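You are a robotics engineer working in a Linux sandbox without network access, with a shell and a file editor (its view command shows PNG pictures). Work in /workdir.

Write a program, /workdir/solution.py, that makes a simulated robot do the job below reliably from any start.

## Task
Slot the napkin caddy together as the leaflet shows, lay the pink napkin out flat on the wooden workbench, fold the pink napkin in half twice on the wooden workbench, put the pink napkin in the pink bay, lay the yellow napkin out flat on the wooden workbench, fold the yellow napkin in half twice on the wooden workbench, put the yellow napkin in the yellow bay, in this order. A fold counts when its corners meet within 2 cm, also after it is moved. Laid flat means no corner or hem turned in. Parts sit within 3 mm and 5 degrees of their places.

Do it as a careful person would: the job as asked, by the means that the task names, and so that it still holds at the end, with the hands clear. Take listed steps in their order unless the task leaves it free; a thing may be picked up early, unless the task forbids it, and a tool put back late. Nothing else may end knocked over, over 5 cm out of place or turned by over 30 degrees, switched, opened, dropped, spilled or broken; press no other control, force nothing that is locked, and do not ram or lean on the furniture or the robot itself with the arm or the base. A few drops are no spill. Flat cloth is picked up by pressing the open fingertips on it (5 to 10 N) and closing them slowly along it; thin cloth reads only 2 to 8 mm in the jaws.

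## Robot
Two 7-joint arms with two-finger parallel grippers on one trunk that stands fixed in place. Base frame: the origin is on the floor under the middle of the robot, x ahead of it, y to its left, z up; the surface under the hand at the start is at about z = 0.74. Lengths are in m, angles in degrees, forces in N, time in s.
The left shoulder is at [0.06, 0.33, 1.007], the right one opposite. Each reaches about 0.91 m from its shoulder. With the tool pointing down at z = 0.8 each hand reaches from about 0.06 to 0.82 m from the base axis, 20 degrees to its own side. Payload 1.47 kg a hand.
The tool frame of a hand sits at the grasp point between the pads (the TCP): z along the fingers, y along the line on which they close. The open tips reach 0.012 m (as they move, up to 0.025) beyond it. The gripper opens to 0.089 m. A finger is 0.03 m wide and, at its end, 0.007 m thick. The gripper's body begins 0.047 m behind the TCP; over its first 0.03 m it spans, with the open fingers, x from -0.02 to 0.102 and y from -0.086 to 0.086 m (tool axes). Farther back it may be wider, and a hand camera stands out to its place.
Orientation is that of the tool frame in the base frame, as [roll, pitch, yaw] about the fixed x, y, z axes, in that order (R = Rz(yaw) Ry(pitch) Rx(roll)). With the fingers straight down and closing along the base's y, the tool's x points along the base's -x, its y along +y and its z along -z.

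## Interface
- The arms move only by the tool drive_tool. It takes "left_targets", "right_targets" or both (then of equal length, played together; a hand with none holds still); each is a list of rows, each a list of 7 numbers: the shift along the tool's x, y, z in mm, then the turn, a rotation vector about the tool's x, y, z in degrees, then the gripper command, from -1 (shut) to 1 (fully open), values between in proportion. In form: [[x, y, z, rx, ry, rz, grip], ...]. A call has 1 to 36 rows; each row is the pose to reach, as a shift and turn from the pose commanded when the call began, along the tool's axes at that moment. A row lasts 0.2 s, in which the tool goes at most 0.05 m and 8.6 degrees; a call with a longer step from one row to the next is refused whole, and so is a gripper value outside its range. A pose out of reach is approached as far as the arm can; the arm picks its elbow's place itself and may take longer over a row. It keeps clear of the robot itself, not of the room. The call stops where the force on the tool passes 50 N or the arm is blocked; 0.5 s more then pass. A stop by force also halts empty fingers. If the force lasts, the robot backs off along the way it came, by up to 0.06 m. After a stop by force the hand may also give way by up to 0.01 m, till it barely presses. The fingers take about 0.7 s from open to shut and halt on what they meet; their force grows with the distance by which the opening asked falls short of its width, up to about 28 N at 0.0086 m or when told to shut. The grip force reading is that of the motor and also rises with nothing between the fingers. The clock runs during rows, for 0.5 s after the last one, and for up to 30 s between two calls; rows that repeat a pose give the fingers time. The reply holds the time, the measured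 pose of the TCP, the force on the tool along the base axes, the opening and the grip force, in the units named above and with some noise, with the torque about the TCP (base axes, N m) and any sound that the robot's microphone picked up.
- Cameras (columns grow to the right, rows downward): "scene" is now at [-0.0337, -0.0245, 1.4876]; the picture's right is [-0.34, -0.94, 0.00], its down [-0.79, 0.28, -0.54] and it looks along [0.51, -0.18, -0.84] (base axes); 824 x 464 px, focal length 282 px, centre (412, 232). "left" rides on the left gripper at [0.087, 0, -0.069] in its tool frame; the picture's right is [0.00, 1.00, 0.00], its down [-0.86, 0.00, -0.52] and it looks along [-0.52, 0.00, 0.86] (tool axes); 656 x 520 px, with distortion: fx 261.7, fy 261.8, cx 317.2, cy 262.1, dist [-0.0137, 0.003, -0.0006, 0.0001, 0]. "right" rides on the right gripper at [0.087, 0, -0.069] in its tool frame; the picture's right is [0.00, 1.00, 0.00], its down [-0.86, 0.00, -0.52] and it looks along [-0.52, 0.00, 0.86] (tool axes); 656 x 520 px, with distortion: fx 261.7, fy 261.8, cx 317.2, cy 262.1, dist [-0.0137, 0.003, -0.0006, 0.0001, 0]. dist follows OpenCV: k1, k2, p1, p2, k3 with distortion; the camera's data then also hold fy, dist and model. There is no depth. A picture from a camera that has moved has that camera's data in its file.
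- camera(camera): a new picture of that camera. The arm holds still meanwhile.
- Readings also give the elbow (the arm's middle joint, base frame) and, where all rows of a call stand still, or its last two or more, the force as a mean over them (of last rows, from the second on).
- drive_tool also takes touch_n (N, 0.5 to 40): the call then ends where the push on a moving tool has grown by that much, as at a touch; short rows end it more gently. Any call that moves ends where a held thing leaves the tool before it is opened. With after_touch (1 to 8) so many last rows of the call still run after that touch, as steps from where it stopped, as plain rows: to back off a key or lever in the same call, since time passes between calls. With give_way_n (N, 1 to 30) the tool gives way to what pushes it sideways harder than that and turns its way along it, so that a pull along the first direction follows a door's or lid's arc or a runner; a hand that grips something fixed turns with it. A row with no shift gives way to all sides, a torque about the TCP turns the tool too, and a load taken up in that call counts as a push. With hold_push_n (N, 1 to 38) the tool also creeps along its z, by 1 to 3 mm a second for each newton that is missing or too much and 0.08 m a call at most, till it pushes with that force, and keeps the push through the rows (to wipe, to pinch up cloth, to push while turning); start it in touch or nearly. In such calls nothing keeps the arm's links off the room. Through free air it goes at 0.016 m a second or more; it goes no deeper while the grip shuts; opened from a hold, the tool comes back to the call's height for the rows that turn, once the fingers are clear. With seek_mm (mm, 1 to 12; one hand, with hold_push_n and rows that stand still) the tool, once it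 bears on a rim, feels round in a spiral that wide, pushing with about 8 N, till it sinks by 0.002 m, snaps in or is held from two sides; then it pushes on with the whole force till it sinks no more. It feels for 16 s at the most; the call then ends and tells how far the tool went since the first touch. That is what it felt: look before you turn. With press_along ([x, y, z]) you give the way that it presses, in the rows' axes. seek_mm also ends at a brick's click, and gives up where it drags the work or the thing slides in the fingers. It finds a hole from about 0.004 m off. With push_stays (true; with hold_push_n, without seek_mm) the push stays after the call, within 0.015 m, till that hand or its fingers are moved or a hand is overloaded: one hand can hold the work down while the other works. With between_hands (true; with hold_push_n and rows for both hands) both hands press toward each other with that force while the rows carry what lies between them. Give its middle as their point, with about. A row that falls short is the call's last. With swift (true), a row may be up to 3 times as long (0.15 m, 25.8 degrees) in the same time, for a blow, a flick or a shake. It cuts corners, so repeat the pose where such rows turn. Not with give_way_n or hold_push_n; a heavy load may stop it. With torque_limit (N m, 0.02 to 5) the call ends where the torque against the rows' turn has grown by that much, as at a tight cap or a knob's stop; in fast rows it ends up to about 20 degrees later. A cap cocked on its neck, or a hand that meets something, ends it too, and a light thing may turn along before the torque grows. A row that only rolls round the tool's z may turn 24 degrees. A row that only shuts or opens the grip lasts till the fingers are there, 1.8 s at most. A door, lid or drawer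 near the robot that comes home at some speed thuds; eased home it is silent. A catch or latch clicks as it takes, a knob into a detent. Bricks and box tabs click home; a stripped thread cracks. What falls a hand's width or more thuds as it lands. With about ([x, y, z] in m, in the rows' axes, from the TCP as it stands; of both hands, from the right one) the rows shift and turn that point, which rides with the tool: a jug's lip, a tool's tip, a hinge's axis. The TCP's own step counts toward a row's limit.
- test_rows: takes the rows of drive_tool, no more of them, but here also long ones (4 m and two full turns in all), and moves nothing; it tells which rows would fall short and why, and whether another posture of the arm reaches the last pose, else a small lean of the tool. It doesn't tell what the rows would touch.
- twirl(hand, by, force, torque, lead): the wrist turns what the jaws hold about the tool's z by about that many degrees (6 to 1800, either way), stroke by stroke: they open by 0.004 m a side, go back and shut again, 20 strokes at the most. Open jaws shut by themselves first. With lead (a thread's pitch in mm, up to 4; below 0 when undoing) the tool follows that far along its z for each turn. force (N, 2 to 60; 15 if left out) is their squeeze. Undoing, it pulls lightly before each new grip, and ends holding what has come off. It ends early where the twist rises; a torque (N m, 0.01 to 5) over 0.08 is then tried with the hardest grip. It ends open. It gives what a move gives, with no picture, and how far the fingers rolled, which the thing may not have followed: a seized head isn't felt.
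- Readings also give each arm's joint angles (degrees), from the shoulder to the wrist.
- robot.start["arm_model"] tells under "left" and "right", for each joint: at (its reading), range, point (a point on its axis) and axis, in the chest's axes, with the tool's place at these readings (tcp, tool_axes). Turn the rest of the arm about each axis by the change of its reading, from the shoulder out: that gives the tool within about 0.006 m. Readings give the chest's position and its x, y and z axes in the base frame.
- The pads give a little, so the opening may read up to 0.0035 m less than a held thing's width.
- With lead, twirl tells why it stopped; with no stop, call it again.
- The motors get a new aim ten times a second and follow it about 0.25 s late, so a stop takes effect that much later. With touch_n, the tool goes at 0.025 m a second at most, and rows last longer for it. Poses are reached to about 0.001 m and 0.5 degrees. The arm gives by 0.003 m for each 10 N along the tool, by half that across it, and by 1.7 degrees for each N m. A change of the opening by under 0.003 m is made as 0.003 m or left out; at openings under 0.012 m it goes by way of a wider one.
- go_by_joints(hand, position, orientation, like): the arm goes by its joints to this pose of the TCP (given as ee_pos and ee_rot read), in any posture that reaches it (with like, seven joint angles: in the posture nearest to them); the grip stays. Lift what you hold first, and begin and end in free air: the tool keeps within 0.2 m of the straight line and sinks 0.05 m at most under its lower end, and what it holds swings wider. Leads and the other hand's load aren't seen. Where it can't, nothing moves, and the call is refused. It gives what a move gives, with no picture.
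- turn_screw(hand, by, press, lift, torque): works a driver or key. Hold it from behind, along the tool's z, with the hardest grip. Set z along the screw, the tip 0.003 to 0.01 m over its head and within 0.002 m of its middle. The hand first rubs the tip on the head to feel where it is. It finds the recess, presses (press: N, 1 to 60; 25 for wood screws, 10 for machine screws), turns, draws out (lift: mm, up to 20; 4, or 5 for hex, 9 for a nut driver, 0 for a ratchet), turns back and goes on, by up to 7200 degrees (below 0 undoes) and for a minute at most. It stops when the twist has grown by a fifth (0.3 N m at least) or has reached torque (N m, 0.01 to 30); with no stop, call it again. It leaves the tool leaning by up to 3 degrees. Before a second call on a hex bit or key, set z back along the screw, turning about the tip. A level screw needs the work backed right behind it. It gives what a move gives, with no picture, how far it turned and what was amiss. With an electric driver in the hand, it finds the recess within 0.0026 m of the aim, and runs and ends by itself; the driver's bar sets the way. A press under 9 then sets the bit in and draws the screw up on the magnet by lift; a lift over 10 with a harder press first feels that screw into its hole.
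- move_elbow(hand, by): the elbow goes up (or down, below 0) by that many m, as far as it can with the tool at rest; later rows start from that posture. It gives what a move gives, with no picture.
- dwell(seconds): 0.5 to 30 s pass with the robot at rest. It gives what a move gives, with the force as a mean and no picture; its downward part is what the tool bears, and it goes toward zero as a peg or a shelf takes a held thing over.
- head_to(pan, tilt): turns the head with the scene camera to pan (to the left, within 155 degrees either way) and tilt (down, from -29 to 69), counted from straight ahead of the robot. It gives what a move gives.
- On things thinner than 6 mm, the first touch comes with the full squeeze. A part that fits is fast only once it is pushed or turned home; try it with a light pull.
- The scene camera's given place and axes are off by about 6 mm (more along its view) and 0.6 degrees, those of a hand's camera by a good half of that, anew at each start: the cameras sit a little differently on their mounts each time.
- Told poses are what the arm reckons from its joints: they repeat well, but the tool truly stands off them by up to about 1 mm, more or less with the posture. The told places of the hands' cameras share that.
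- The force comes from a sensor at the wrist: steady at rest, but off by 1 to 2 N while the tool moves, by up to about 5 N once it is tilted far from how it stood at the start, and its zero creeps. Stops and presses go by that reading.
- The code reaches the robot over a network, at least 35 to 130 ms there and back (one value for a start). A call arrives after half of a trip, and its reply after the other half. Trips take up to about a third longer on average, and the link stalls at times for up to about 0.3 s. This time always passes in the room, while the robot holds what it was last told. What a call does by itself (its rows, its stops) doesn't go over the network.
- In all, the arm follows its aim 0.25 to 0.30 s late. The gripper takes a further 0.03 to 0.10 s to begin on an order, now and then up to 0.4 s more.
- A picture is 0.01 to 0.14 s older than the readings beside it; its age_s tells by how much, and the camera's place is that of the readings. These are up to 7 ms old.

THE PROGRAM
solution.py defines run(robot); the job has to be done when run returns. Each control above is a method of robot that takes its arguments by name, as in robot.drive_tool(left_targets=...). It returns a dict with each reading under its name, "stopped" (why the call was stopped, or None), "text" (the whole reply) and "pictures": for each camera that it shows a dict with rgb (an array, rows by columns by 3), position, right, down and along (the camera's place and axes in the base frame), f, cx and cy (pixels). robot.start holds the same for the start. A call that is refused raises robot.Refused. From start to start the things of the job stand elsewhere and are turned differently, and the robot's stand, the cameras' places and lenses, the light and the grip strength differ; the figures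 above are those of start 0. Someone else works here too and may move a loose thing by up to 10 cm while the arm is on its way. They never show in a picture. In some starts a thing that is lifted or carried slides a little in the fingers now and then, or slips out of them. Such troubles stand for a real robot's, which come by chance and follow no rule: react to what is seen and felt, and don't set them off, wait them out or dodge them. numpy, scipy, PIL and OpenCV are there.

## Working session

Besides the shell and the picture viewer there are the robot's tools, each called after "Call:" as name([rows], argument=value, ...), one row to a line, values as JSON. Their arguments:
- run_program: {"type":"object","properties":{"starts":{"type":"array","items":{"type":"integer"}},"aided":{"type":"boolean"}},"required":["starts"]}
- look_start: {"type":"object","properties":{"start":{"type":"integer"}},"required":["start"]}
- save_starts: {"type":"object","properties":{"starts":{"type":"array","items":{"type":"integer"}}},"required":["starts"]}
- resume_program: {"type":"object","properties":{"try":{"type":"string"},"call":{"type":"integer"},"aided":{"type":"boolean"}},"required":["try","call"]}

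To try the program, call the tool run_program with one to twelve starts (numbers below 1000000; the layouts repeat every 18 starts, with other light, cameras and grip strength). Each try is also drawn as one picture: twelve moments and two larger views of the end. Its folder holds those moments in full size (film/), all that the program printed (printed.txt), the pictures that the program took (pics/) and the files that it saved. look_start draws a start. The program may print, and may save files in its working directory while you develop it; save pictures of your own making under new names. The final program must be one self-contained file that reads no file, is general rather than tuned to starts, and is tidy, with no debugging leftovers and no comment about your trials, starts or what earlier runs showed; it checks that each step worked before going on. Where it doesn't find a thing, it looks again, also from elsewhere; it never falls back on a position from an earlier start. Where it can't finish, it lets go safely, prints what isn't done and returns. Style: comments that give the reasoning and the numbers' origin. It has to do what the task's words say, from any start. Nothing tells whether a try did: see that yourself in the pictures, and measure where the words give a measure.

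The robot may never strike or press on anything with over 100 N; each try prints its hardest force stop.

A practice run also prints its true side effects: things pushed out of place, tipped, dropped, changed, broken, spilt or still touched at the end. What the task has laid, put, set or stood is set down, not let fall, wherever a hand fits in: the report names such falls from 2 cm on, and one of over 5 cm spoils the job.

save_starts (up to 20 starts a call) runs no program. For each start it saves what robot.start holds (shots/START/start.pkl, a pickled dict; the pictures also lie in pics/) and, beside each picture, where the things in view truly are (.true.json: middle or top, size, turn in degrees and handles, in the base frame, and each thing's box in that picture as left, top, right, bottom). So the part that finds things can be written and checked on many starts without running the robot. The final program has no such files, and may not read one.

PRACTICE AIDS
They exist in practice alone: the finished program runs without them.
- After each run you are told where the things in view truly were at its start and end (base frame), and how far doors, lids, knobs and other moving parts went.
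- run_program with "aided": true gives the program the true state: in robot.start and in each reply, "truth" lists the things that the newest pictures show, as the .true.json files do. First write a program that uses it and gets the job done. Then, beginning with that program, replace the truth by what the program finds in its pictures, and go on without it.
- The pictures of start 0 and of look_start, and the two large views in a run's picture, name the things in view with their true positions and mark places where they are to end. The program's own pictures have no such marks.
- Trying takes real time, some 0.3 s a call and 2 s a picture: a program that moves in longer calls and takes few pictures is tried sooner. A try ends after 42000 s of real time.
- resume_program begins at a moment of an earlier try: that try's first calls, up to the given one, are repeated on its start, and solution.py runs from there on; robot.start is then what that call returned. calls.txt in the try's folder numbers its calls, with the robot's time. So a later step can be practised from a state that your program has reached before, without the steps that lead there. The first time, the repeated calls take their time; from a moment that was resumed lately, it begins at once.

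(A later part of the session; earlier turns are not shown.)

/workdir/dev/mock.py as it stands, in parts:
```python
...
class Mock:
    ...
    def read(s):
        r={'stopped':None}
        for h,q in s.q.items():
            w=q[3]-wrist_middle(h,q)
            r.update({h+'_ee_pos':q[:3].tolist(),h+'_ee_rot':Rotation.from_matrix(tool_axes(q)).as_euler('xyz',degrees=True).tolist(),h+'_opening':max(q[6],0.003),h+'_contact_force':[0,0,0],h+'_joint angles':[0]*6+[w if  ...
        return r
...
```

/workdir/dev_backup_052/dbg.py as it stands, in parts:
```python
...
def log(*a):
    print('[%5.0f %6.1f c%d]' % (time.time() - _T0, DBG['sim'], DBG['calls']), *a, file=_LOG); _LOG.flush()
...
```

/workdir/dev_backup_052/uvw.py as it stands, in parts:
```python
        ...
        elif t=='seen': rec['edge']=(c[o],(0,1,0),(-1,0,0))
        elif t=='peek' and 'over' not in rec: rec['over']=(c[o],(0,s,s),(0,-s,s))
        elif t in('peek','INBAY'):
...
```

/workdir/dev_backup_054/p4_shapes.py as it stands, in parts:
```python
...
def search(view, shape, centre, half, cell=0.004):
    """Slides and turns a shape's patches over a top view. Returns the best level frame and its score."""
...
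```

```bash
cd /workdir; cat > dev/g1.py <<'EOF'
import sys,re,ast,numpy as np
# g1.py runs: every attempt: fold 1 (A-C, B-D as ahead,left,up) at release / ironed / overhang; fold 2 (B,A,C - D as u,v,w) at release / ironed
f=lambda v:','.join('%d'%round(x) for x in v)
def sp(c): return max(np.linalg.norm(a-b) for a in c for b in c)
def events(r):
    ev=[]; pic=0
    for l in open(r+'/log.txt'):
        if ' pic v' in l: pic=int(l.split('pic v')[1][:3])
        m=re.search(r'STATE (\w+).* d \[[^\]]*\] (\[\[.*\]\])',l)
        if m: ev.append((m.group(1),np.array(ast.literal_eval(m.group(2)))*1000,pic))
        for k in ('LIP','FACE','SPOILT','RECT','BAY','OVER'):
            if '] '+k+' ' in l: ev.append((k,l.split('] '+k+' ')[1].strip(),pic))
    return ev
def attempts(r):
    ev=events(r); idx=[i for i,e in enumerate(ev) if e[0]=='FLAT']+[len(ev)]
    for a,b in zip(idx,idx[1:]):
        E=ev[a:b]; c=E[0][1]; far=np.argsort(-c[:,0]); o=sorted(far[:2],key=lambda i:-c[i,1])+sorted(far[2:],key=lambda i:-c[i,1])
        cut=[i for i,e in enumerate(E) if e[0] in('SPOILT','INBAY')]
        if cut: E=E[:cut[0]+1]
        yield [(t,(c[o] if not isinstance(c,str) else c),p) for t,c,p in E]
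if __name__=='__main__':
  for r in sys.argv[1:]:
    for E in attempts(r):
        out=[r[-3:],'v%d'%E[0][2]]; stage=1
        for t,c,p in E[1:]:
            if t=='LIP': out.append('as%.0f'%(1000*float(c.split()[-1]))+('' if min(map(float,re.findall(r'\d\.\d+',c)[:2]))>0.0007 else ' LIPLESS'))
            elif t=='FACE': stage+=1; out.append('f%.1f'%(float(c)*1000))
            elif t=='FOLD2': stage=3
            elif t=='SPOILT': out.append('SPOILT '+c[4:16])
            elif t in('peek','seen') and stage==1: out.append('[%s %s]'%(f(c[0]-c[2]),f(c[1]-c[3])))
            elif t in('peek','seen') and stage==2: out.append('v%d<%s =%d>'%(p,' '.join(f(x) for x in (c[[1,0,2]]-c[3])*[-1,-1,1]),sp(c)))
            elif t=='INBAY': out.append('BAY %d'%sp(c))
        print(' '.join(out))
EOF
python3 dev/g1.py runs/054_start*
```

```text
120 v44 as-1 [-3,-3,1 -2,-5,0] [-2,-2,2 -2,-4,1] [-2,3,9 -2,-5,0] f1.9 v48<2,5,0 -9,13,0 -11,13,9 =19> v49<2,5,1 -9,14,1 -9,12,7 =16> SPOILT second fold 
120 v54 as-0 [-2,-2,-1 0,-3,1] [-2,-3,0 0,-3,2] [-2,-3,1 0,-2,2] f1.9 v58<0,2,1 -11,12,1 -12,13,1 =17> v59<0,3,2 -12,13,1 -11,12,2 =17> SPOILT second fold 
120 v70 as1 [2,1,5 -5,-1,5] [2,0,5 -4,-2,5] [2,4,11 -4,-2,4] f2.3 v74<5,2,1 -8,11,0 -6,8,9 =15> v75<5,2,0 -4,17,0 -7,21,7 =23> f3.0 BAY 32
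120 v90 as-6 [-7,-4,0 1,0,0] [-8,-3,0 3,-1,0] [-9,-1,5 3,0,0] f1.9 v94<-3,0,-1 -15,13,3 -26,12,8 =29> v95<-3,0,0 -14,13,4 -25,11,9 =28> SPOILT second fold 
121 v48 as-4 [-2,-4,5 3,0,8] [-1,-4,5 3,-1,8] [-1,4,10 2,-1,7] f2.3 v52<-3,1,4 -9,5,4 -8,4,12 =14> v53<-3,0,4 -9,5,3 -8,4,12 =14> f3.1 BAY 17
121 v68 as-6 [-15,-5,0 2,-3,4] [-17,-5,0 2,-2,4] [-18,7,11 1,-3,4] f2.3 v72<-3,2,3 -12,7,11 -27,1,15 =30> v73<-3,3,2 -13,7,10 -29,1,16 =33> f3.1 BAY 213
122 v54 as3 LIPLESS [12,-9,18 14,-5,16] [8,10,13 -16,6,16] SPOILT first fold o
122 v60 as-6 LIPLESS [-11,-3,-2 0,10,2] [-15,-9,-4 -2,4,1] [-17,-7,-2 -2,4,1] [-17,-6,-1 -1,5,1] f1.9 v65<1,-5,1 -1,6,7 -14,7,3 =19> v66<3,-6,0 1,6,8 14,-7,6 =18> f3.3 BAY 26
122 v78 as3 LIPLESS [-1,-1,0 -12,4,7] [0,0,1 -14,4,2] [1,-1,1 -14,4,2] [1,0,1 -14,5,2] [1,0,1 -14,5,2] [1,0,0 -13,5,3] [1,0,0 -14,4,3] SPOILT folded yello
122 v90 as-1 LIPLESS [-2,-1,1 -3,1,15] [-2,-1,1 -7,2,7] [-2,0,1 -6,3,7] [-2,0,1 -6,2,7] [-2,0,1 -6,2,7] [-2,0,1 -6,2,7] [-2,0,1 -6,2,7] SPOILT folded yello
123 v44 as-1 [-1,-2,0 1,-2,1] [-1,-1,0 1,-3,1] [-2,-1,3 1,-2,1] f1.9 v48<-1,2,1 -12,15,-2 -12,16,-1 =20> v49<-2,3,1 -13,16,-2 -13,16,-1 =20> SPOILT second fold 
123 v58 as3 [-2,-3,1 -1,-5,2] [-2,-2,1 -1,-4,2] [-2,-3,1 -1,-4,2] f1.9 v62<1,4,1 -11,10,2 -13,12,2 =17> v63<1,4,0 -10,11,0 -10,12,1 =15> SPOILT second fold 
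123 v80 as-10 [-2,-1,1 -1,2,1] [-1,-1,0 3,-1,0] [-1,1,2 3,-1,-1] f2.4 v84<-2,1,-1 -7,6,-3 -10,4,6 =12> v85<-2,2,0 -6,5,-1 -8,3,7 =11> f3.1 BAY 4
124 v74 as-3 LIPLESS [12,-5,15 13,6,1] [0,-4,13 8,0,7] [-1,0,22 7,0,7] f2.4 v78<-7,0,8 -16,7,-2 -21,3,20 =29> v79<-3,2,6 -12,8,1 -18,5,16 =24> f3.6 BAY 9
125 v43 as2 [0,2,1 -3,-2,1] [0,1,1 -2,-1,1] [2,3,1 -3,-1,1] f2.4 v47<3,1,1 -13,10,0 -11,7,1 =18> v48<3,1,2 -11,10,1 -9,7,2 =16> SPOILT second fold 
125 v57 as2 [-2,-3,1 -5,2,3] [-1,-1,1 -5,2,3] [0,-2,0 -4,2,3] f2.4 v61<4,-2,1 -6,1,1 -7,1,2 =11> v62<5,-2,1 -6,1,2 -4,-1,1 =11> SPOILT second fold 
125 v69 as6 [2,2,0 -7,2,3] [3,1,0 -7,2,1] [2,1,-1 -7,2,1] f2.4 v73<4,0,3 -11,10,2 -8,8,2 =18> v74<4,-1,2 -10,9,2 -6,6,2 =17> SPOILT second fold 
126 v63 as3 [1,-1,1 -8,4,5] [2,1,1 -9,4,4] [2,6,11 -10,4,4] f2.5 v67<9,-3,4 -4,12,2 -2,8,9 =19> v68<9,-2,4 -5,12,3 -3,9,9 =19> SPOILT second fold 
127 v53 as-0 [2,0,1 1,-4,1] [2,-1,1 2,-4,0] [2,2,3 2,-4,0] f2.1 v57<-2,4,1 -19,19,-4 -16,18,3 =27> v58<-1,4,1 -18,18,-4 -16,17,1 =25> SPOILT second fold 
127 v72 as-2 [-3,-4,0 1,0,1] [-3,-2,0 2,0,0] [-2,-3,1 2,-1,1] f2.3 v76<-2,0,1 -11,3,2 -13,4,2 =13> v77<-3,0,0 -11,4,1 -10,4,2 =11> SPOILT second fold 
128 v43 as-4 [-3,-1,0 0,-4,1] [-3,-1,0 0,-3,2] [-3,1,3 0,-4,1] f2.4 v47<-1,3,2 -9,6,2 -8,2,3 =11> v48<-1,3,2 -8,5,2 -11,2,3 =11> SPOILT second fold 
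128 v69 as-3 LIPLESS [10,2,15 8,0,13] [-6,0,14 -6,-1,9] [-5,4,24 -6,-1,9] f2.0 v73<4,0,10 -19,-1,2 -10,-3,16 =24> v74<5,3,7 -16,-10,3 -1,-13,17 =25> f3.3 BAY 22
128 v94 as4 LIPLESS
129 v50 as-7 [0,-1,0 4,-3,4] [-1,-2,0 6,-3,4] [-1,1,2 6,-2,4] f1.9 v54<-6,5,2 -11,9,1 -15,6,10 =19> v55<-6,5,2 -10,8,1 -13,6,11 =18> SPOILT second fold 
129 v63 as-2 [0,0,1 0,-2,13] [0,0,1 0,2,11] [0,0,1 0,2,12] f2.4 v67<0,0,8 -12,8,7 -11,8,8 =16> v68<-1,0,6 -12,8,5 -10,8,6 =15> f3.1 BAY 17
129 v95 as5 [-1,2,2 -23,7,8]
130 v45 as-5 [-2,15,0 -35,19,0] [-1,14,0 -33,17,0] SPOILT first fold o
130 v71 as2 [0,-1,1 -2,-3,0] [0,0,1 -1,-3,0] [1,2,4 -1,-2,0] f2.3 v75<1,2,0 -9,6,4 -9,4,12 =15> v76<1,2,0 -9,6,5 -8,4,12 =15> f3.3 BAY 20
131 v55 as-3 [-2,-1,4 0,0,1] [-2,-2,2 0,1,1] [-2,3,10 -1,1,0] f2.4 v59<1,-1,1 -8,7,0 -10,3,7 =13> v60<1,-2,1 -8,6,0 -10,5,4 =13> SPOILT second fold 
131 v75 as-1 [-3,-1,6 1,-2,1] [-3,0,6 1,-1,1] [-2,2,6 1,0,1] f2.4 v79<0,0,1 -2,6,1 -6,2,11 =12> v80<-1,1,1 -2,6,1 -4,3,12 =13> f3.1 BAY 12
131 v92 as-5 [-8,2,0 13,10,13] [-8,2,0 5,0,12] [-8,7,3 4,-1,12] f2.0 v96<-4,-1,10 -14,10,4 -22,4,7 =23> v97<-4,0,10 -13,11,4 -19,5,7 =20> f3.1 BAY 18
```

```bash
cd /workdir; cat > dev/g2.py <<'EOF'
exec(open('/workdir/dev/g1.py').read().split("if __name__")[0])
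for r in sys.argv[1:]:
    for E in attempts(r):
        k=[i for i,e in enumerate(E) if e[0]=='FACE']
        if not k: continue
        k=k[0]; pre=[e for e in E[:k] if e[0]=='seen'][-1][1]; rect=[e[1] for e in E[:k] if e[0]=='RECT']
        post=[e for e in E[k:] if e[0] in('peek','seen')]
        if not post: continue
        p=post[0][2]; post=post[0][1]
        R=[[float(x) for x in re.findall(r'-?[\d.]+',t)] for t in rect]
        size=R[0][4]; mid=R[-1][1]*1000+(size-R[-1][4])/2; tm=(pre[2,1]+pre[3,1])/2
        print(r[-3:],'v%d'%p,'f%.1f'%(1000*float(E[k][1])),'size %.0f/%.0f true AB %.0f CD %.0f'%(size,R[-1][4],np.linalg.norm(pre[0]-pre[1]),np.linalg.norm(pre[2]-pre[3])),'Dy-(mid-127.7) %.1f'%(pre[3,1]-mid+127.7),'Cz %.0f'%(pre[2,2]-741),'Dmove',f(post[3]-pre[3]),'C-(mid-127.7)y %.0f A %.0f'%(post[2,1]-mid+127.7,post[0,1]-mid+127.7),'v %.0f'%(post[3,1]-post[2,1]))
EOF
python3 dev/g2.py runs/054_start* ; echo; python3 dev/g2.py runs/052_start*
```

```text
120 v48 f1.9 size 255/253 true AB 254 CD 246 Dy-(mid-127.7) 6.1 Cz -12 Dmove -1,1,0 C-(mid-127.7)y -6 A -6 v 13
120 v58 f1.9 size 255/253 true AB 252 CD 253 Dy-(mid-127.7) 5.1 Cz -5 Dmove -1,1,-1 C-(mid-127.7)y -7 A -6 v 13
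120 v74 f2.3 size 257/257 true AB 254 CD 248 Dy-(mid-127.7) 3.7 Cz -9 Dmove 0,1,0 C-(mid-127.7)y -3 A -6 v 8
120 v94 f1.9 size 256/254 true AB 253 CD 255 Dy-(mid-127.7) 3.4 Cz -8 Dmove 0,2,1 C-(mid-127.7)y -7 A -8 v 12
121 v52 f2.3 size 257/252 true AB 251 CD 246 Dy-(mid-127.7) 2.7 Cz -14 Dmove -1,0,0 C-(mid-127.7)y -1 A -2 v 4
121 v72 f2.3 size 257/256 true AB 250 CD 241 Dy-(mid-127.7) 5.0 Cz -16 Dmove -1,0,0 C-(mid-127.7)y 4 A -2 v 1
122 v65 f1.9 size 259/256 true AB 242 CD 253 Dy-(mid-127.7) 3.1 Cz 4 Dmove 0,1,-1 C-(mid-127.7)y -3 A -2 v 7
123 v48 f1.9 size 257/254 true AB 252 CD 251 Dy-(mid-127.7) 4.7 Cz -9 Dmove 0,2,0 C-(mid-127.7)y -9 A -8 v 16
123 v62 f1.9 size 257/255 true AB 254 CD 253 Dy-(mid-127.7) 5.2 Cz 2 Dmove -2,1,-2 C-(mid-127.7)y -6 A -4 v 12
123 v84 f2.4 size 255/249 true AB 253 CD 251 Dy-(mid-127.7) 1.5 Cz -5 Dmove -1,-1,0 C-(mid-127.7)y -4 A -6 v 4
124 v78 f2.4 size 258/254 true AB 251 CD 251 Dy-(mid-127.7) 2.5 Cz -9 Dmove -1,0,-1 C-(mid-127.7)y -1 A -5 v 3
125 v47 f2.4 size 257/253 true AB 252 CD 248 Dy-(mid-127.7) 2.7 Cz -9 Dmove -1,0,-1 C-(mid-127.7)y -4 A -7 v 7
125 v61 f2.4 size 256/255 true AB 251 CD 255 Dy-(mid-127.7) -1.4 Cz 5 Dmove -2,0,-3 C-(mid-127.7)y -2 A -2 v 1
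125 v73 f2.4 size 258/258 true AB 251 CD 252 Dy-(mid-127.7) 1.2 Cz 4 Dmove -1,2,-1 C-(mid-127.7)y -5 A -7 v 8
126 v67 f2.5 size 257/257 true AB 252 CD 250 Dy-(mid-127.7) -0.5 Cz -10 Dmove 0,2,0 C-(mid-127.7)y -6 A -10 v 8
127 v57 f2.1 size 258/252 true AB 252 CD 247 Dy-(mid-127.7) 5.6 Cz -13 Dmove 0,3,0 C-(mid-127.7)y -9 A -10 v 18
127 v76 f2.3 size 257/256 true AB 251 CD 253 Dy-(mid-127.7) 0.6 Cz 3 Dmove -2,1,-2 C-(mid-127.7)y -2 A -1 v 4
128 v47 f2.4 size 257/253 true AB 255 CD 250 Dy-(mid-127.7) 1.3 Cz -4 Dmove -1,0,-1 C-(mid-127.7)y -1 A -5 v 2
128 v73 f2.0 size 258/257 true AB 255 CD 250 Dy-(mid-127.7) -0.4 Cz -10 Dmove 0,0,0 C-(mid-127.7)y 3 A 1 v -3
129 v54 f1.9 size 257/248 true AB 253 CD 250 Dy-(mid-127.7) 3.1 Cz -12 Dmove -2,-4,-1 C-(mid-127.7)y -7 A -10 v 6
129 v67 f2.4 size 258/256 true AB 251 CD 253 Dy-(mid-127.7) 1.5 Cz -4 Dmove -1,1,0 C-(mid-127.7)y -6 A -6 v 8
130 v75 f2.3 size 257/251 true AB 253 CD 249 Dy-(mid-127.7) 1.9 Cz -11 Dmove -1,0,0 C-(mid-127.7)y -2 A -4 v 4
131 v59 f2.4 size 256/254 true AB 249 CD 248 Dy-(mid-127.7) 2.0 Cz -11 Dmove -1,0,-3 C-(mid-127.7)y -1 A -5 v 3
131 v79 f2.4 size 256/253 true AB 251 CD 249 Dy-(mid-127.7) 1.4 Cz -3 Dmove 0,-1,-5 C-(mid-127.7)y -2 A -6 v 2
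131 v96 f2.0 size 255/252 true AB 252 CD 244 Dy-(mid-127.7) 2.7 Cz -12 Dmove 0,1,0 C-(mid-127.7)y -0 A -6 v 4

109 v51 f2.4 size 258/256 true AB 252 CD 252 Dy-(mid-127.7) 2.3 Cz -5 Dmove -1,0,-3 C-(mid-127.7)y 1 A 0 v 1
109 v68 f2.4 size 257/250 true AB 250 CD 250 Dy-(mid-127.7) 2.9 Cz -11 Dmove -1,0,0 C-(mid-127.7)y 2 A -0 v 1
110 v54 f2.0 size 256/252 true AB 252 CD 252 Dy-(mid-127.7) 1.6 Cz -9 Dmove -1,0,0 C-(mid-127.7)y 1 A -1 v 1
110 v76 f2.3 size 257/252 true AB 252 CD 249 Dy-(mid-127.7) -2.2 Cz -12 Dmove -1,0,0 C-(mid-127.7)y 5 A -0 v -7
111 v49 f2.4 size 256/250 true AB 250 CD 245 Dy-(mid-127.7) 5.0 Cz -14 Dmove 0,1,-4 C-(mid-127.7)y -0 A 2 v 6
111 v67 f2.4 size 257/253 true AB 250 CD 246 Dy-(mid-127.7) -2.7 Cz -11 Dmove -1,0,0 C-(mid-127.7)y 11 A -1 v -14
112 v61 f2.5 size 258/254 true AB 236 CD 245 Dy-(mid-127.7) 2.0 Cz -6 Dmove 0,1,0 C-(mid-127.7)y 18 A -4 v -15
112 v78 f2.5 size 258/256 true AB 253 CD 247 Dy-(mid-127.7) -0.8 Cz -3 Dmove 0,0,0 C-(mid-127.7)y 14 A -3 v -15
113 v52 f2.3 size 257/254 true AB 254 CD 250 Dy-(mid-127.7) -0.5 Cz -5 Dmove -2,1,-4 C-(mid-127.7)y 3 A -5 v -3
113 v67 f2.3 size 260/258 true AB 246 CD 247 Dy-(mid-127.7) -2.9 Cz -2 Dmove 0,0,-2 C-(mid-127.7)y 22 A -2 v -25
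114 v52 f2.4 size 257/256 true AB 256 CD 251 Dy-(mid-127.7) 3.4 Cz -3 Dmove 0,2,0 C-(mid-127.7)y -1 A -4 v 6
114 v81 f2.4 size 256/252 true AB 235 CD 248 Dy-(mid-127.7) 3.2 Cz 9 Dmove 0,-1,-1 C-(mid-127.7)y 4 A 0 v -2
115 v48 f2.4 size 256/254 true AB 254 CD 249 Dy-(mid-127.7) 2.5 Cz -11 Dmove -1,1,-1 C-(mid-127.7)y 0 A 1 v 3
115 v63 f2.4 size 257/254 true AB 251 CD 247 Dy-(mid-127.7) -3.0 Cz -5 Dmove 0,1,0 C-(mid-127.7)y 12 A -3 v -14
117 v48 f2.3 size 258/250 true AB 250 CD 253 Dy-(mid-127.7) -0.3 Cz -7 Dmove 0,0,0 C-(mid-127.7)y 5 A -0 v -5
117 v63 f2.3 size 256/250 true AB 249 CD 244 Dy-(mid-127.7) 7.9 Cz -11 Dmove 0,0,0 C-(mid-127.7)y 2 A 1 v 6
118 v46 f2.4 size 258/255 true AB 240 CD 250 Dy-(mid-127.7) -1.2 Cz -8 Dmove 0,0,-1 C-(mid-127.7)y 7 A 21 v -8
118 v62 f2.4 size 258/254 true AB 253 CD 249 Dy-(mid-127.7) -3.0 Cz -5 Dmove 0,1,0 C-(mid-127.7)y 10 A -2 v -12
119 v59 f2.5 size 260/259 true AB 238 CD 252 Dy-(mid-127.7) 5.0 Cz 4 Dmove 0,1,-4 C-(mid-127.7)y 1 A 16 v 5
119 v74 f2.5 size 257/255 true AB 253 CD 246 Dy-(mid-127.7) -1.6 Cz -7 Dmove 0,0,0 C-(mid-127.7)y 13 A -4 v -15
```

```bash
cd /workdir; sed -i "s/elif t=='peek' and 'over' not in rec/elif t=='peek' and 'over' not in rec/" dev/uvw.py; python3 dev/uvw.py runs/054_start*; for s in 120 121 122 123 124 128 129 130 131; do python3 dev/sum.py runs/054_start$s | sed -E 's/IRON IRON IRON IRON/I4/g; s/ c[0-9]+ / /g; s/ \*\*([A-Z0-9]+) \[[^]]*\]/ *\1/g; s/ R\([^)]*\)//g; s/ [pw][0-9,]+//g' | cut -c1-3500; done
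```

```text
120 v80 FLIP 3.0 | f2 5,2,0 -4,17,0 -7,21,7 | edge 7,3,3 0,18,9 -2,21,15 | over 12,4,0 4,16,-1 4,18,0 | held 10,11,0 6,14,-16 9,22,-10 | bay 9,12,10 6,26,3 10,28,13 
121 v59 FLIP 3.1 | f2 -3,0,4 -9,5,3 -8,4,12 | edge 2,1,10 -4,6,12 -3,5,20 | over -1,2,0 -7,7,1 -4,4,1 | held 5,15,3 1,16,0 4,20,6 | bay 5,8,12 1,11,13 4,9,14 
121 v79 FLIP 3.1 | f2 -3,3,2 -13,7,10 -29,1,16 | edge -3,3,4 -12,7,14 -29,1,19 | over -1,2,1 -6,6,1 -115,-135,86 | held -1,13,2 -9,22,5 -44,-167,23 | bay -6,9,1 -13,10,6 -45,-200,-15 
122 v71 FLIP 3.3 | f2 3,-6,0 1,6,8 14,-7,6 | edge 2,-6,0 2,5,8 11,-11,6 | over 3,-1,0 1,1,1 16,-14,0 | held 8,1,5 5,10,3 19,7,20 | bay 5,0,0 5,7,4 22,-13,-2 
123 v90 FLIP 3.1 | f2 -2,2,0 -6,5,-1 -8,3,7 | edge -2,2,0 -6,5,-1 -8,3,7 | over -4,-1,0 -7,3,0 -8,-1,1 | held 2,3,2 0,11,4 0,12,6 | bay 0,2,1 1,2,3 2,2,4 
124 v84 FLIP 3.6 | f2 -3,2,6 -12,8,1 -18,5,16 | edge -1,1,6 -11,9,4 -16,6,21 | over 0,1,1 -6,8,1 -13,6,2 | held -2,5,1 -7,2,-5 -12,16,10 | bay 0,2,5 -5,8,2 -4,5,6 
128 v79 FLIP 3.3 | f2 5,3,7 -16,-10,3 -1,-13,17 | edge 5,3,9 -15,-11,6 0,-13,18 | over 6,1,2 -12,-13,0 5,-11,1 | held 9,9,5 -6,-2,13 6,15,32 | bay 7,3,10 -7,-8,8 15,-9,13 
129 v73 FLIP 3.1 | f2 -1,0,6 -12,8,5 -10,8,6 | edge 2,1,13 -8,9,14 -6,8,14 | over 1,1,0 -11,11,1 -8,6,1 | held 22,41,8 14,40,0 23,42,6 | bay 3,6,5 -7,15,5 2,10,6 
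130 v81 FLIP 3.3 | f2 1,2,0 -9,6,5 -8,4,12 | edge 4,3,4 -4,6,13 -1,0,21 | over 1,1,1 -8,4,1 -1,-3,2 | held 15,17,5 6,23,3 12,25,13 | bay 12,3,10 4,7,15 11,1,17 
131 v85 FLIP 3.1 | f2 -1,1,1 -2,6,1 -4,3,12 | edge 1,1,3 0,6,4 0,2,17 | over 1,-1,0 1,6,1 1,0,1 | held 2,6,1 3,10,-3 8,22,14 | bay 1,3,1 2,9,0 10,1,5 
131 v103 FLIP 3.1 | f2 -4,0,10 -13,11,4 -19,5,7 | edge -3,-1,12 -13,9,8 -16,-1,11 | over -1,-1,0 -11,8,1 -14,-3,1 | held -3,13,9 -9,15,1 -11,13,11 | bay -4,2,7 -12,12,7 -14,2,7 
(np.True_, 'f2') 11 median B A C -1,2,2 -9,6,3 -8,4,12
(np.True_, 'edge') 11 median B A C 2,1,4 -6,6,8 -3,2,17
(np.True_, 'over') 11 median B A C 1,1,0 -7,6,1 -4,-1,1
(np.True_, 'held') 11 median B A C 5,11,3 1,14,1 6,16,11
(np.True_, 'bay') 11 median B A C 3,3,5 1,9,5 4,2,6
== runs/054_start120 CAL0.3 SPACE 0.201 0.510 -0.056 0.257  | v37 0.22  | v39 0.31 1.0 ONE  | v40 0.46 0.6 STRA-20  | v41 0.82 2.5 FLIP-7  | v42 0.95  | v43 0.93 I4 I4  | v44 0.96 *FLAT l15,15,9 IRON IRON  | v46 0.5 *FOLD1  | v47 0.49 over20 f19 IRON IRON  | v49 0.27 SPOILT the second fold of the pink napkin is uneven  | v50 0.27 0.0 ONE  | v51 0.45 2.5 FLIP-20  | v52 0.94  | v53 0.94 I4 I4  | v54 0.96 *FLAT l15,15,1 IRON IRON  | v56 0.52 *FOLD1  | v57 0.51 over20 f19 IRON IRON  | v59 0.27 SPOILT the second fold of the pink napkin is uneven  | v60 0.27 0.0 ONE  | v61 0.42 0.9 STRA-12  | v62 0.58 1.6 FLIP+52  | v63 0.92  | v64 0.91 I4 I4  | v65 0.96  | v66 0.96 2.6 STRA+0  | v67 0.96 2.6 FLIP-88  | v68 0.94  | v69 0.93 I4 I4  | v70 0.97 *FLAT l15,15,9 IRON IRON  | v72 0.5 *FOLD1  | v73 0.49 over19 f23 IRON IRON  | v75 0.27 *FOLD2  | v76 0.27 over16 f30 o27,27 BAY *INBAY SPACE 0.201 0.510 -0.056 0.257  | v83 0.22 0.9 ONE  | v84 0.55 2.3 FLIP+20  | v85 0.98 I4 I4  | v86 0.98  | v87 0.98 2.5 STRA-2  | v88 0.96 2.5 FLIP-0  |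 v89 0.97 I4 I4  | v90 0.97 *FLAT l15,15,63 IRON IRON  | v92 0.5 *FOLD1  | v93 0.49 over20 f19 IRON IRON  | v95 0.27 SPOILT the second fold of the yellow napkin is uneven  | v96 0.27 0.0 ONE  | v97 0.32 0.6 STRA-17  | v98 0.62 2.1 FLIP-64  | v99 0.94 I4 I4  | v100 0.96  | v101 0.96 2.4 STRA+3  | v102 0.96 2.5 STRA-2  | v103 0.93 2.5 STRA-2  | v104 0.96 2.2 STRA-2  | v105 0.94 2.2 STRA-2 FAILED dev time limit
== runs/054_start121 CAL0.6 SPACE 0.247 0.552 0.260 0.511  | v37 0.23  | v39 0.27 0.0 ONE  | v40 0.41 0.4 STRA-8  | v41 0.56 1.6 FLIP+48 !!c280  row 8 (row 8: the arm is stretched; short by 0.014 m and 0.0 degrees)  | v42 0.96  | v43 0.94 I4 I4  | v44 0.97  | v45 0.97 2.6 STRA+3  | v46 0.98 2.4 FLIP+91 !!c373  row 5 (row 5: the arm is stretched; short by 0.027 m and 0.0 degrees)  | v47 0.98 I4 I4  | v48 0.97 *FLAT l16,16,44 IRON IRON  | v50 0.5 *FOLD1  | v51 0.49 over23 f23 IRON IRON  | v53 0.26 *FOLD2  | v54 0.25 over15  | v55 0.26 over19 f31 o31,31 BAY *INBAY SPACE 0.247 0.552 0.260 0.511  | v62 0.23 0.0 ONE  | v63 0.43 1.3 STRA-4  | v64 0.39 1.5 ONE  | v65 0.38 1.6 STRA+10  | v66 0.57 2.5 FLIP-38  | v67 0.95 I4 I4  | v68 0.97 *FLAT l16,16,57 IRON IRON  | v70 0.51 *FOLD1  | v71 0.49 over21 f23 IRON IRON  | v73 0.26 *FOLD2  | v74 0.26 over18 f31 o23,21 o23,29 BAY *INBAY *INBAY !!c770 ow 26 (row 26: the arm is stretched; short by 0.014 m and 2.0 degrees)
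== runs/054_start122 CAL0.4 SPACE 0.297 0.606 0.119 0.459  | v37 0.25  | v39 0.36 0.0 ONE  | v40 0.58 2.5 STRA+50  | v41 0.99 2.5 FLIP-0  | v42 0.96 I4 I4  | v43 0.97  | v44 0.97 2.5 STRA-1  | v45 0.99 2.4 STRA+1  | v46 0.99 2.5 STRA+1  | v47 0.99 2.4 STRA+1  | v48 0.98 2.5 STRA+1  | v49 0.98 2.5 STRA+1  | v50 0.98 2.4 STRA+1  | v51 0.98 2.4 STRA+0  | v52 0.96 2.4 FLIP+1  | v53 0.98 I4 I4  | v54 0.98 *FLAT l0,0,31 I4  | v56 0.51 SPOILT the first fold of the pink napkin is uneven  | v57 0.51 2.3 STRA-5  | v58 0.57 2.5 FLIP+1  | v59 0.96 I4 I4  | v60 0.98 *FLAT l15,0,61 IRON IRON IRON  | v62 0.51 *FOLD1  | v63 0.51 over-8  | v64 0.5 over19 f19 IRON IRON  | v66 0.27 *FOLD2  | v67 0.27 over16 f33 o30,33 BAY *INBAY SPACE 0.297 0.606 0.119 0.458  | v74 0.25 0.0 ONE !!c796  row 8 (row 8: the arm is stretched; short by 0.025 m and 0.0 degrees)  | v75 0.59 1.1 STRA+53  | v76 0.92 2.3 FLIP-1  | v77 0.95 I4 I4  | v78 0.98 *FLAT l15,0,35 IRON IRON IRON  | v80 0.5 *FOLD1  | v81 0.49 over-24  | v82 0.5 over6  | v83 0.5 over6  | v84 0.5 over12  | v85 0.5 over14 SPOILT the folded yellow napkin could not be slid to the ben  | v86 0.5 0.8 ONE  | v87 0.46 2.4 FLIP-19  | v88 0.96  | v89 0.96 I4 I4  | v90 0.98 *FLAT l15,0,6 IRON IRON IRON  | v92 0.51 *FOLD1  | v93 0.5 over-35  | v94 0.51 over8  | v95 0.51 over8  | v96 0.51 over8  | v97 0.51 over7 SPOILT the folded yellow napkin could not be slid to the ben  | v98 0.51 2.4 FLIP+1 !!c1130 1: the arm would meet the other arm; short by 0.005 m and 0.0 degrees)  | v99 0.48 2.2 FLIP+45  | v100 0.45 1.4 ONE  | v101 0.4 0.5 FLIP+22  | v102 0.85 FAILED dev time limit
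== runs/054_start123 CAL0.5 SPACE 0.248 0.550 0.199 0.408  | v37 0.21  | v39 0.19 0.1 ONE  | v40 0.47 1.8 FLIP-36  | v41 0.88 I4 I4  | v42 0.98  | v43 0.98 IRON IRON  | v44 0.98 *FLAT l17,17,7 IRON IRON  | v46 0.51 *FOLD1  | v47 0.49 over20 f19 IRON IRON  | v49 0.27 SPOILT the second fold of the pink napkin is uneven  | v50 0.27 0.0 ONE  | v51 0.42 1.2 STRA-45  | v52 0.56 2.5 FLIP-15  | v53 0.95 I4 I4  | v54 0.96  | v55 0.96 2.6 STRA+0  | v56 0.96 2.5 FLIP+0  | v57 0.96 I4 I4  | v58 0.97 *FLAT l19,17,31 IRON IRON  | v60 0.5 *FOLD1  | v61 0.49 over20 f19 IRON IRON  | v63 0.26 SPOILT the second fold of the pink napkin is uneven  | v64 0.26 0.0 ONE  | v65 0.24 0.6 FLIP+12  | v66 0.33 1.4 ONE  | v67 0.38 0.9 STRA+11  | v68 0.45 1.0 FLIP+18  | v69 0.92 I4 I4  | v70 0.94 I4 I4 IRON IRON  | v71 0.96  | v72 0.96 2.5 STRA+1  | v73 0.96 2.5 FLIP-0  | v74 0.95  | v75 0.95 I4 I4  | v76 0.97  | v77 0.97 2.4 STRA+1  | v78 0.97 2.6 FLIP-2  | v79 0.96 I4 I4  | v80 0.98 *FLAT l17,17,100 IRON IRON  | v82 0.51 *FOLD1  | v83 0.49 over21 f24 IRON IRON  | v85 0.27 *FOLD2  | v86 0.26 over17 f31 o24,31 BAY *INBAY SPACE 0.249 0.550 0.200 0.409  | v93 0.21 0.0 ONE  | v94 0.41 1.5 FLIP+3  | v95 0.9 I4 I4  | v96 0.94 I4 I4 IRON IRON  | v97 0.94  | v98 0.94 2.3 STRA+2 FAILED dev time limit
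== runs/054_start124 CAL0.5 SPACE 0.197 0.492 0.118 0.459  | v42 0.3  | v44 0.28 0.0 ONE  | v45 0.42 1.2 STRA+6  | v46 0.45 1.3 FLIP-30  | v47 0.76 2.6 FLIP+4  | v48 0.96  | v49 0.95 I4 I4  | v50 0.98  | v51 0.98 2.5 STRA+0  | v52 0.98 2.4 STRA+0  | v53 0.98 2.5 STRA+1  | v54 0.97 2.4 FLIP+1  | v55 0.98  | v56 0.97 I4 I4  | v57 0.98  | v58 0.98 2.6 STRA+0  | v59 0.37 1.9 ONE  | v60 0.62 1.0 STRA-7  | v61 0.64  | v62 0.3  | v63 0.64 DRAG  | v64 0.3  | v65 0.7 2.5 FLIP-31  | v66 0.97  | v67 0.97 IRON IRON !!c670  5: the arm would meet the other arm; short by 0.01 m and 0.0 degrees) !!c671 1: the arm would meet the other arm; short by 0.012 m and 0.0 degrees) IRON !!c672 1: the arm would meet the other arm; short by 0.012 m and 0.0 degrees) !!c673 1: the arm would meet the other arm; short by 0.012 m and 0.0 degrees) I4 IRON  | v68 0.97  | v69 0.97 2.6 STRA-1  | v70 0.98 2.4 FLIP+1  | v71 0.89 I4 I4  | v72 0.97  | v73 0.98 I4 IRON IRON  | v74 0.97 *FLAT l0,15,32 IRON IRON IRON  | v76 0.51 *FOLD1  | v77 0.49 over21 f24 IRON IRON  | v79 0.26 *FOLD2  | v80 0.26 over19 f36 o32,32 BAY *INBAY SPACE 0.197 0.492 0.119 0.460  | v87 0.3 1.5 ONE  | v88 0.39 0.7 STRA+36  | v89 0.83 2.4 FLIP+8  | v90 0.94  | v91 0.94 IRON IRON !!c1033 5: the arm would meet the other arm; short by 0.007 m and 0.0 degrees) !!c1034 1: the arm would meet the other arm; short by 0.009 m and 0.0 degrees) I4 IRON IRON  | v92 0.96 I4 I4 I4 IRON IRON  | v93 0.95  | v94 0.95 2.5 STRA-0  | v95 0.97 2.4 FLIP+1 FAILED dev time limit
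== runs/054_start128 CAL0.6 SPACE 0.247 0.566 0.220 0.559  | v37 0.21  | v39 0.25 0.0 ONE  | v40 0.57 0.8 STRA-25  | v41 0.77 2.5 FLIP-14  | v42 0.95 I4 I4  | v43 0.97 *FLAT l15,15,36 IRON IRON  | v45 0.51 *FOLD1  | v46 0.52 over22 f24 IRON IRON  | v48 0.27 SPOILT the second fold of the pink napkin is uneven  | v49 0.27 0.0 ONE  | v50 0.34 1.6 FLIP-35  | v51 0.55 2.4 FLIP-48  | v52 0.98 I4 I4  | v53 0.98  | v54 0.98 2.5 STRA+1  | v55 0.97 2.5 FLIP-1  | v56 0.94 I4 I4  | v57 0.96  | v58 0.96 2.5 STRA+1  | v59 0.96 2.4 FLIP-1  | v60 0.98 IRON IRON !!c604 2: the arm would meet the other arm; short by 0.013 m and 0.0 degrees) !!c605 1: the arm would meet the other arm; short by 0.038 m and 1.0 degrees) !!c606 1: the arm would meet the other arm; short by 0.019 m and 0.0 degrees) !!c607 1: the arm would meet the other arm; short by 0.038 m and 0.0 degrees) !!c608 the arm would meet the robot's body; short by 0.038 m and 0.0 degrees) I4 IRON IRON  | v61 0.98  | v62 0.98 2.5 STRA-1  | v63 0.99 2.5 FLIP+0  | v64 0.95 I4 I4  | v65 0.97  | v66 0.97 2.5 STRA-3  | v67 0.96 2.4 FLIP-2  | v68 0.97 I4 I4  | v69 0.98 *FLAT l0,0,30 I4  | v71 0.49 *FOLD1  | v72 0.48 over22 f20 IRON IRON  | v74 0.26 *FOLD2  | v75 0.26 over18 f33 o29,33 BAY *INBAY SPACE 0.249 0.566 0.220 0.559  | v82 0.21 0.0 ONE  | v83 0.39 1.8 STRA-25  | v84 0.5 1.0 STRA+2  | v85 0.76 1.7 STRA+8  | v86 0.96 2.3 FLIP-0  | v87 0.95 I4 I4  | v88 0.98  | v89 0.98 2.5 STRA+0  | v90 0.98 2.5 STRA+4  | v91 0.98 2.5 STRA+5  | v92 0.97 2.3 FLIP+2  | v93 0.98 I4 I4  | v94 0.97 *FLAT l0,15,44 FAILED dev time limit
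== runs/054_start129 CAL0.3 SPACE 0.298 0.592 0.219 0.560  | v37 0.21  | v39 0.24 0.0 ONE  | v40 0.38 1.2 FLIP+2  | v41 0.55 2.5 FLIP+51 !!c270  row 6 (row 6: the arm is stretched; short by 0.011 m and 0.0 degrees)  | v42 0.9  | v43 0.89 I4 I4  | v44 0.9 I4 I4 I4 IRON IRON  | v45 0.91  | v46 0.91 2.2 STRA-2  | v47 0.9 2.2 FLIP+2  | v48 0.92  | v49 0.9 I4 I4  | v50 0.94 *FLAT l17,17,67 IRON IRON  | v52 0.5 *FOLD1  | v53 0.48 over24 f19 IRON IRON  | v55 0.27 SPOILT the second fold of the pink napkin is uneven  | v56 0.27 0.0 ONE  | v57 0.75 1.4 FLIP-19  | v58 0.69 1.5 FLIP+21  | v59 0.84 2.4 FLIP+5  | v60 0.96  | v61 0.96 I4 I4  | v62 0.97 I4 IRON IRON  | v63 0.99 *FLAT l17,17,15 IRON IRON  | v65 0.53 *FOLD1  | v66 0.49 over20 f24 IRON IRON  | v68 0.27 *FOLD2  | v69 0.26 over19 f31 o31,31 BAY *INBAY SPACE 0.297 0.594 0.219 0.560  | v76 0.21 0.0 ONE  | v77 0.41 0.5 STRA-24  | v78 0.46 1.3 FLIP+35 !!c857  row 6 (row 6: the arm is stretched; short by 0.005 m and 0.0 degrees)  | v79 0.5 2.0 STRA+4 !!c877  row 7 (row 7: the arm is stretched; short by 0.017 m and 0.0 degrees)  | v80 0.43 0.8 ONE  | v81 0.38 0.8 STRA+9  | v82 0.46 1.0 FLIP-39  | v83 0.91 2.2 FLIP+8  | v84 0.95 I4 I4  | v85 0.97  | v86 0.97 2.5 STRA-1  | v87 0.96 2.2 STRA+3  | v88 0.94 2.3 FLIP+4  | v89 0.95 I4 I4  | v90 0.96  | v91 0.96 1.9 STRA+1  | v92 0.95 2.4 FLIP+4  | v93 0.95  | v94 0.95 I4 I4  | v95 0.96 *FLAT l17,17,54 IRON IRON FAILED dev time limit
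== runs/054_start130 CAL0.6 SPACE 0.250 0.552 0.105 0.412  | v38 0.31  | v40 0.28 0.5 ONE  | v41 0.42 0.7 STRA-30  | v42 0.54 1.7 FLIP-0  | v43 0.9 2.6 FLIP-2  | v44 0.96 I4 I4  | v45 0.97 *FLAT l17,17,54 IRON IRON  | v47 0.52 SPOILT the first fold of the pink napkin is uneven  | v48 0.52 2.1 FLIP-0  | v49 0.54 1.9 FLIP-36  | v50 0.74 2.6 FLIP-15  | v51 0.96  | v52 0.96 I4 I4  | v53 0.98  | v54 0.98 2.5 STRA-0  | v55 0.98 2.5 STRA+4  | v56 0.98 2.5 STRA+4  | v57 0.98 2.6 STRA+3  | v58 0.98 2.5 STRA+3  | v59 0.98 2.4 STRA+4  | v60 0.98 2.3 STRA+2  | v61 0.99 2.5 STRA+5  | v62 0.98 2.4 STRA+3  | v63 0.99 2.4 STRA+3  | v64 0.99 2.4 STRA+2  | v65 0.98 2.3 STRA+3  | v66 0.98 2.4 STRA+2  | v67 0.98 2.4 STRA+3  | v68 0.99 2.4 STRA+2  | v69 0.97 2.5 FLIP+2  | v70 0.93 I4 I4  | v71 0.95 *FLAT l17,17,19 IRON IRON  | v73 0.49 *FOLD1  | v74 0.49 over23 f23 IRON IRON  | v76 0.26 *FOLD2  | v77 0.26 over20 f33 o33,33 BAY *INBAY SPACE 0.249 0.552 0.105 0.410  | v84 0.31 2.1 STRA-44 !!c1027  row 4 (row 4: the arm is stretched; short by 0.021 m and 0.0 degrees) !!c1028  row 1 (row 1: the arm is stretched; short by 0.019 m and 0.0 degrees) !!c1034  row 6 (row 6: the arm is stretched; short by 0.022 m and 0.0 degrees)  | v85 0.44 1.5 FLIP-44  | v86 0.51 0.6 ONE  | v87 0.38 0.6 STRA-8  | v88 0.78 2.1 FLIP+7  | v89 0.93 I4 I4  | v90 0.94  | v91 0.94 2.4 STRA-3  | v92 0.95 2.3 FLIP-3 FAILED dev time limit
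== runs/054_start131 CAL0.7 SPACE 0.251 0.601 0.231 0.410  | v37 0.23  | v39 0.3 0.0 ONE  | v40 0.37 1.4 STRA-10  | v41 0.44 1.4 STRA-13  | v42 0.41 1.9 FLIP+44 !!c283  row 7 (row 7: the arm is stretched; short by 0.021 m and 0.0 degrees)  | v43 0.61 1.5 STRA-1  | v44 0.64 1.8 FLIP+1 !!c319 s are from after the stop); the commanded pose is now the measured one  | v45 0.66 1.9 FLIP-4 !!c343 s are from after the stop); the commanded pose is now the measured one  | v46 0.67 1.5 ONE  | v47 0.41 0.9 STRA+10  | v48 0.34 0.5 ONE  | v49 0.36 0.7 STRA+6  | v50 0.38 0.9 ONE  | v51 0.45 1.8 STRA-10  | v52 0.95 2.3 FLIP-2  | v53 0.95  | v54 0.93 I4 I4  | v55 0.97 *FLAT l17,17,28 IRON IRON  | v57 0.5 *FOLD1  | v58 0.49 over21 f24 IRON IRON  | v60 0.26 SPOILT the second fold of the pink napkin is uneven  | v61 0.26 0.0 ONE  | v62 0.43 1.6 STRA-14  | v63 0.49 2.3 FLIP+3  | v64 0.6 2.3 STRA+5  | v65 0.99 2.4 STRA-2  | v66 0.98 2.4 FLIP+1  | v67 0.33 1.2 ONE  | v68 0.46 1.8 FLIP+22  | v69 0.96 I4 I4  | v70 0.96 I4 IRON IRON  | v71 0.95  | v72 0.95 2.3 STRA-2  | v73 0.96 2.5 FLIP-0  | v74 0.94 I4 I4  | v75 0.97 *FLAT l17,17,12 IRON IRON  | v77 0.52 *FOLD1  | v78 0.5 over20 f24 IRON IRON  | v80 0.26 *FOLD2  | v81 0.26 over21 f31 o27,31 BAY *INBAY SPACE 0.251 0.601 0.220 0.411  | v88 0.23 0.0 ONE !!c995  row 9 (row 9: the arm is stretched; short by 0.005 m and 0.0 degrees)  | v89 0.37 1.1 STRA-14  | v90 0.93 2.4 FLIP-1 !!c1027 s are from after the stop); the commanded pose is now the measured one  | v91 0.92 I4 I4  | v92 0.97 *FLAT l17,17,53 IRON IRON  | v94 0.49 *FOLD1  | v95 0.49 over23 f20 IRON IRON  | v97 0.27 *FOLD2  | v98 0.26 over23  | v99 0.26 over20 f31 o31,31 BAY *INBAY
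```

```bash
cd /workdir; cat > dev/g3.py <<'EOF'
exec(open('/workdir/dev/g1.py').read().split("if __name__")[0])
for r in sys.argv[1:]:
    for E in attempts(r):
        c0=E[0][1]; pk=[e for e in E if e[0] in('peek','seen')]
        if not pk: continue
        c1=pk[0][1]; m=c0.mean(0); m[2]=741
        a=(c0[0]+c0[1]-c0[2]-c0[3])[:2]; a/=np.linalg.norm(a); M=np.array([[a[0],a[1],0],[-a[1],a[0],0],[0,0,1]])
        nom=np.array([[1,1,0],[1,-1,0],[-1,1,0],[-1,-1,0]])*126
        lip=[e[1] for e in E if e[0]=='LIP'][0]
        print(r[-3:],'v%d'%E[0][2],'flat',' '.join(f(x) for x in (c0-m)@M.T-nom),'| after',' '.join(f(x) for x in (c1-m)@M.T-nom[[2,3,2,3]]),'|',','.join('%.0f'%(1e4*float(x)) for x in re.findall(r'\d\.\d+',lip)[:2]),'as%.0f'%(1e3*float(lip.split()[-1])))
EOF
python3 dev/g3.py runs/054_start*
```

```text
120 v44 flat -3,0,9 0,0,8 -2,-1,0 4,1,6 | after -4,-2,1 0,-4,3 -1,1,0 2,1,3 | 15,15 as-1
120 v54 flat -7,0,11 1,0,9 1,0,7 4,0,6 | after -2,-2,4 2,-4,4 0,0,5 2,-1,3 | 15,15 as-0
120 v70 flat -3,0,10 0,0,9 -1,-2,2 4,2,0 | after 0,-1,6 0,-2,5 -2,-2,1 5,-1,0 | 15,15 as1
120 v90 flat -1,0,10 -6,0,9 7,1,0 -1,-1,8 | after -1,-2,0 -1,-2,5 6,1,0 -2,-2,5 | 15,15 as-6
121 v48 flat -1,-2,10 0,2,6 1,1,0 1,-1,0 | after -1,-3,5 2,-1,8 1,1,0 -1,-1,0 | 16,16 as-4
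121 v68 flat 1,-1,9 -5,1,9 7,-1,0 -3,1,1 | after -8,-4,0 -3,-2,4 7,0,0 -5,1,0 | 16,16 as-6
122 v54 flat -2,0,0 5,0,0 -5,-1,0 2,1,0 | after 10,-6,18 17,1,16 -2,3,0 3,6,0 | 0,0 as3
122 v60 flat 1,-1,8 -5,1,8 2,2,8 2,-2,8 | after -8,-3,4 2,5,8 3,-1,6 1,-5,6 | 15,0 as-6
122 v78 flat -8,0,10 4,0,3 -2,-1,9 5,1,0 | after -6,-2,5 -6,1,7 -5,-1,5 7,-2,0 | 15,0 as3
122 v90 flat -2,0,7 0,0,4 -2,0,5 5,0,0 | after -3,-4,5 4,-3,15 -1,-3,4 7,-4,0 | 15,0 as-1
123 v44 flat -2,0,11 -3,0,9 -1,-1,0 7,1,7 | after -2,-3,0 5,-3,4 0,-1,0 4,-1,3 | 17,17 as-1
123 v58 flat -3,-1,7 -1,1,9 -1,-1,9 5,1,9 | after -1,-1,9 2,-1,6 1,2,8 3,4,4 | 19,17 as3
123 v80 flat 2,-2,7 -6,2,13 3,2,0 1,-2,10 | after 2,-8,1 0,-7,9 4,-7,0 1,-9,8 | 17,17 as-10
124 v74 flat 0,-1,0 -4,1,0 2,1,1 2,-1,9 | after 17,-3,17 11,6,6 5,2,2 -2,0,5 | 0,15 as-3
125 v43 flat -4,-1,9 -1,1,10 1,-3,6 5,3,6 | after -2,-2,5 1,-2,6 -2,-4,4 4,1,5 | 16,16 as2
125 v57 flat -6,-2,9 0,2,7 1,1,9 5,-1,9 | after -4,-1,8 -1,1,10 -2,2,7 4,-1,7 | 16,16 as2
125 v69 flat -7,0,11 0,0,10 1,-2,8 6,2,5 | after -3,-1,4 1,1,7 -5,-3,4 8,-1,4 | 16,16 as6
126 v63 flat -4,-2,8 4,2,5 -2,0,6 3,0,0 | after -1,0,4 0,2,5 -2,0,3 8,-1,0 | 15,15 as3
127 v53 flat -5,0,9 -2,0,9 -1,-2,0 7,2,9 | after 2,-1,1 5,-3,6 0,-1,0 4,1,5 | 17,17 as-0
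127 v72 flat -6,-2,10 -1,2,8 3,1,7 4,-1,9 | after 2,-2,6 3,0,8 5,2,6 2,0,7 | 17,17 as-2
128 v43 flat -1,2,11 -3,-2,11 0,-1,0 4,1,10 | after -3,-2,0 1,-5,6 0,-1,0 1,-1,5 | 15,15 as-4
128 v69 flat 2,1,0 -2,-1,0 2,-1,0 -2,1,0 | after 15,2,15 10,-1,13 4,1,0 2,-1,0 | 0,0 as-3
129 v50 flat -2,0,10 -1,0,8 1,-2,0 2,2,11 | after 1,-2,0 3,-3,9 1,-1,0 -1,0,5 | 17,17 as-7
129 v63 flat -4,-1,9 0,1,8 1,-3,0 3,3,0 | after 0,-2,2 3,-1,13 0,-2,1 3,1,0 | 17,17 as-2
129 v95 flat -3,-2,7 2,2,0 -4,-2,5 6,2,0 | after -4,0,6 -17,4,8 -3,-2,4 6,-2,0 | 17,17 as5
130 v45 flat -1,-2,9 -4,2,8 5,1,0 -1,-1,0 | after 3,-5,0 -6,-3,0 5,-20,0 28,-23,0 | 17,17 as-5
130 v71 flat -3,0,9 0,0,9 1,0,0 3,0,0 | after 1,-1,1 2,-3,0 1,0,0 4,0,0 | 17,17 as2
131 v55 flat -4,-3,8 -3,3,9 2,-4,0 5,4,14 | after 1,-4,4 4,-1,10 3,-3,0 4,-1,9 | 17,17 as-3
131 v75 flat 0,-2,3 -3,2,10 1,-2,1 1,2,10 | after 1,-2,8 4,0,7 4,-1,2 3,2,6 | 17,17 as-1
131 v92 flat -1,0,10 -2,0,6 6,-2,0 -3,2,0 | after 2,-1,0 14,8,13 10,-4,0 0,-1,0 | 17,17 as-5
```

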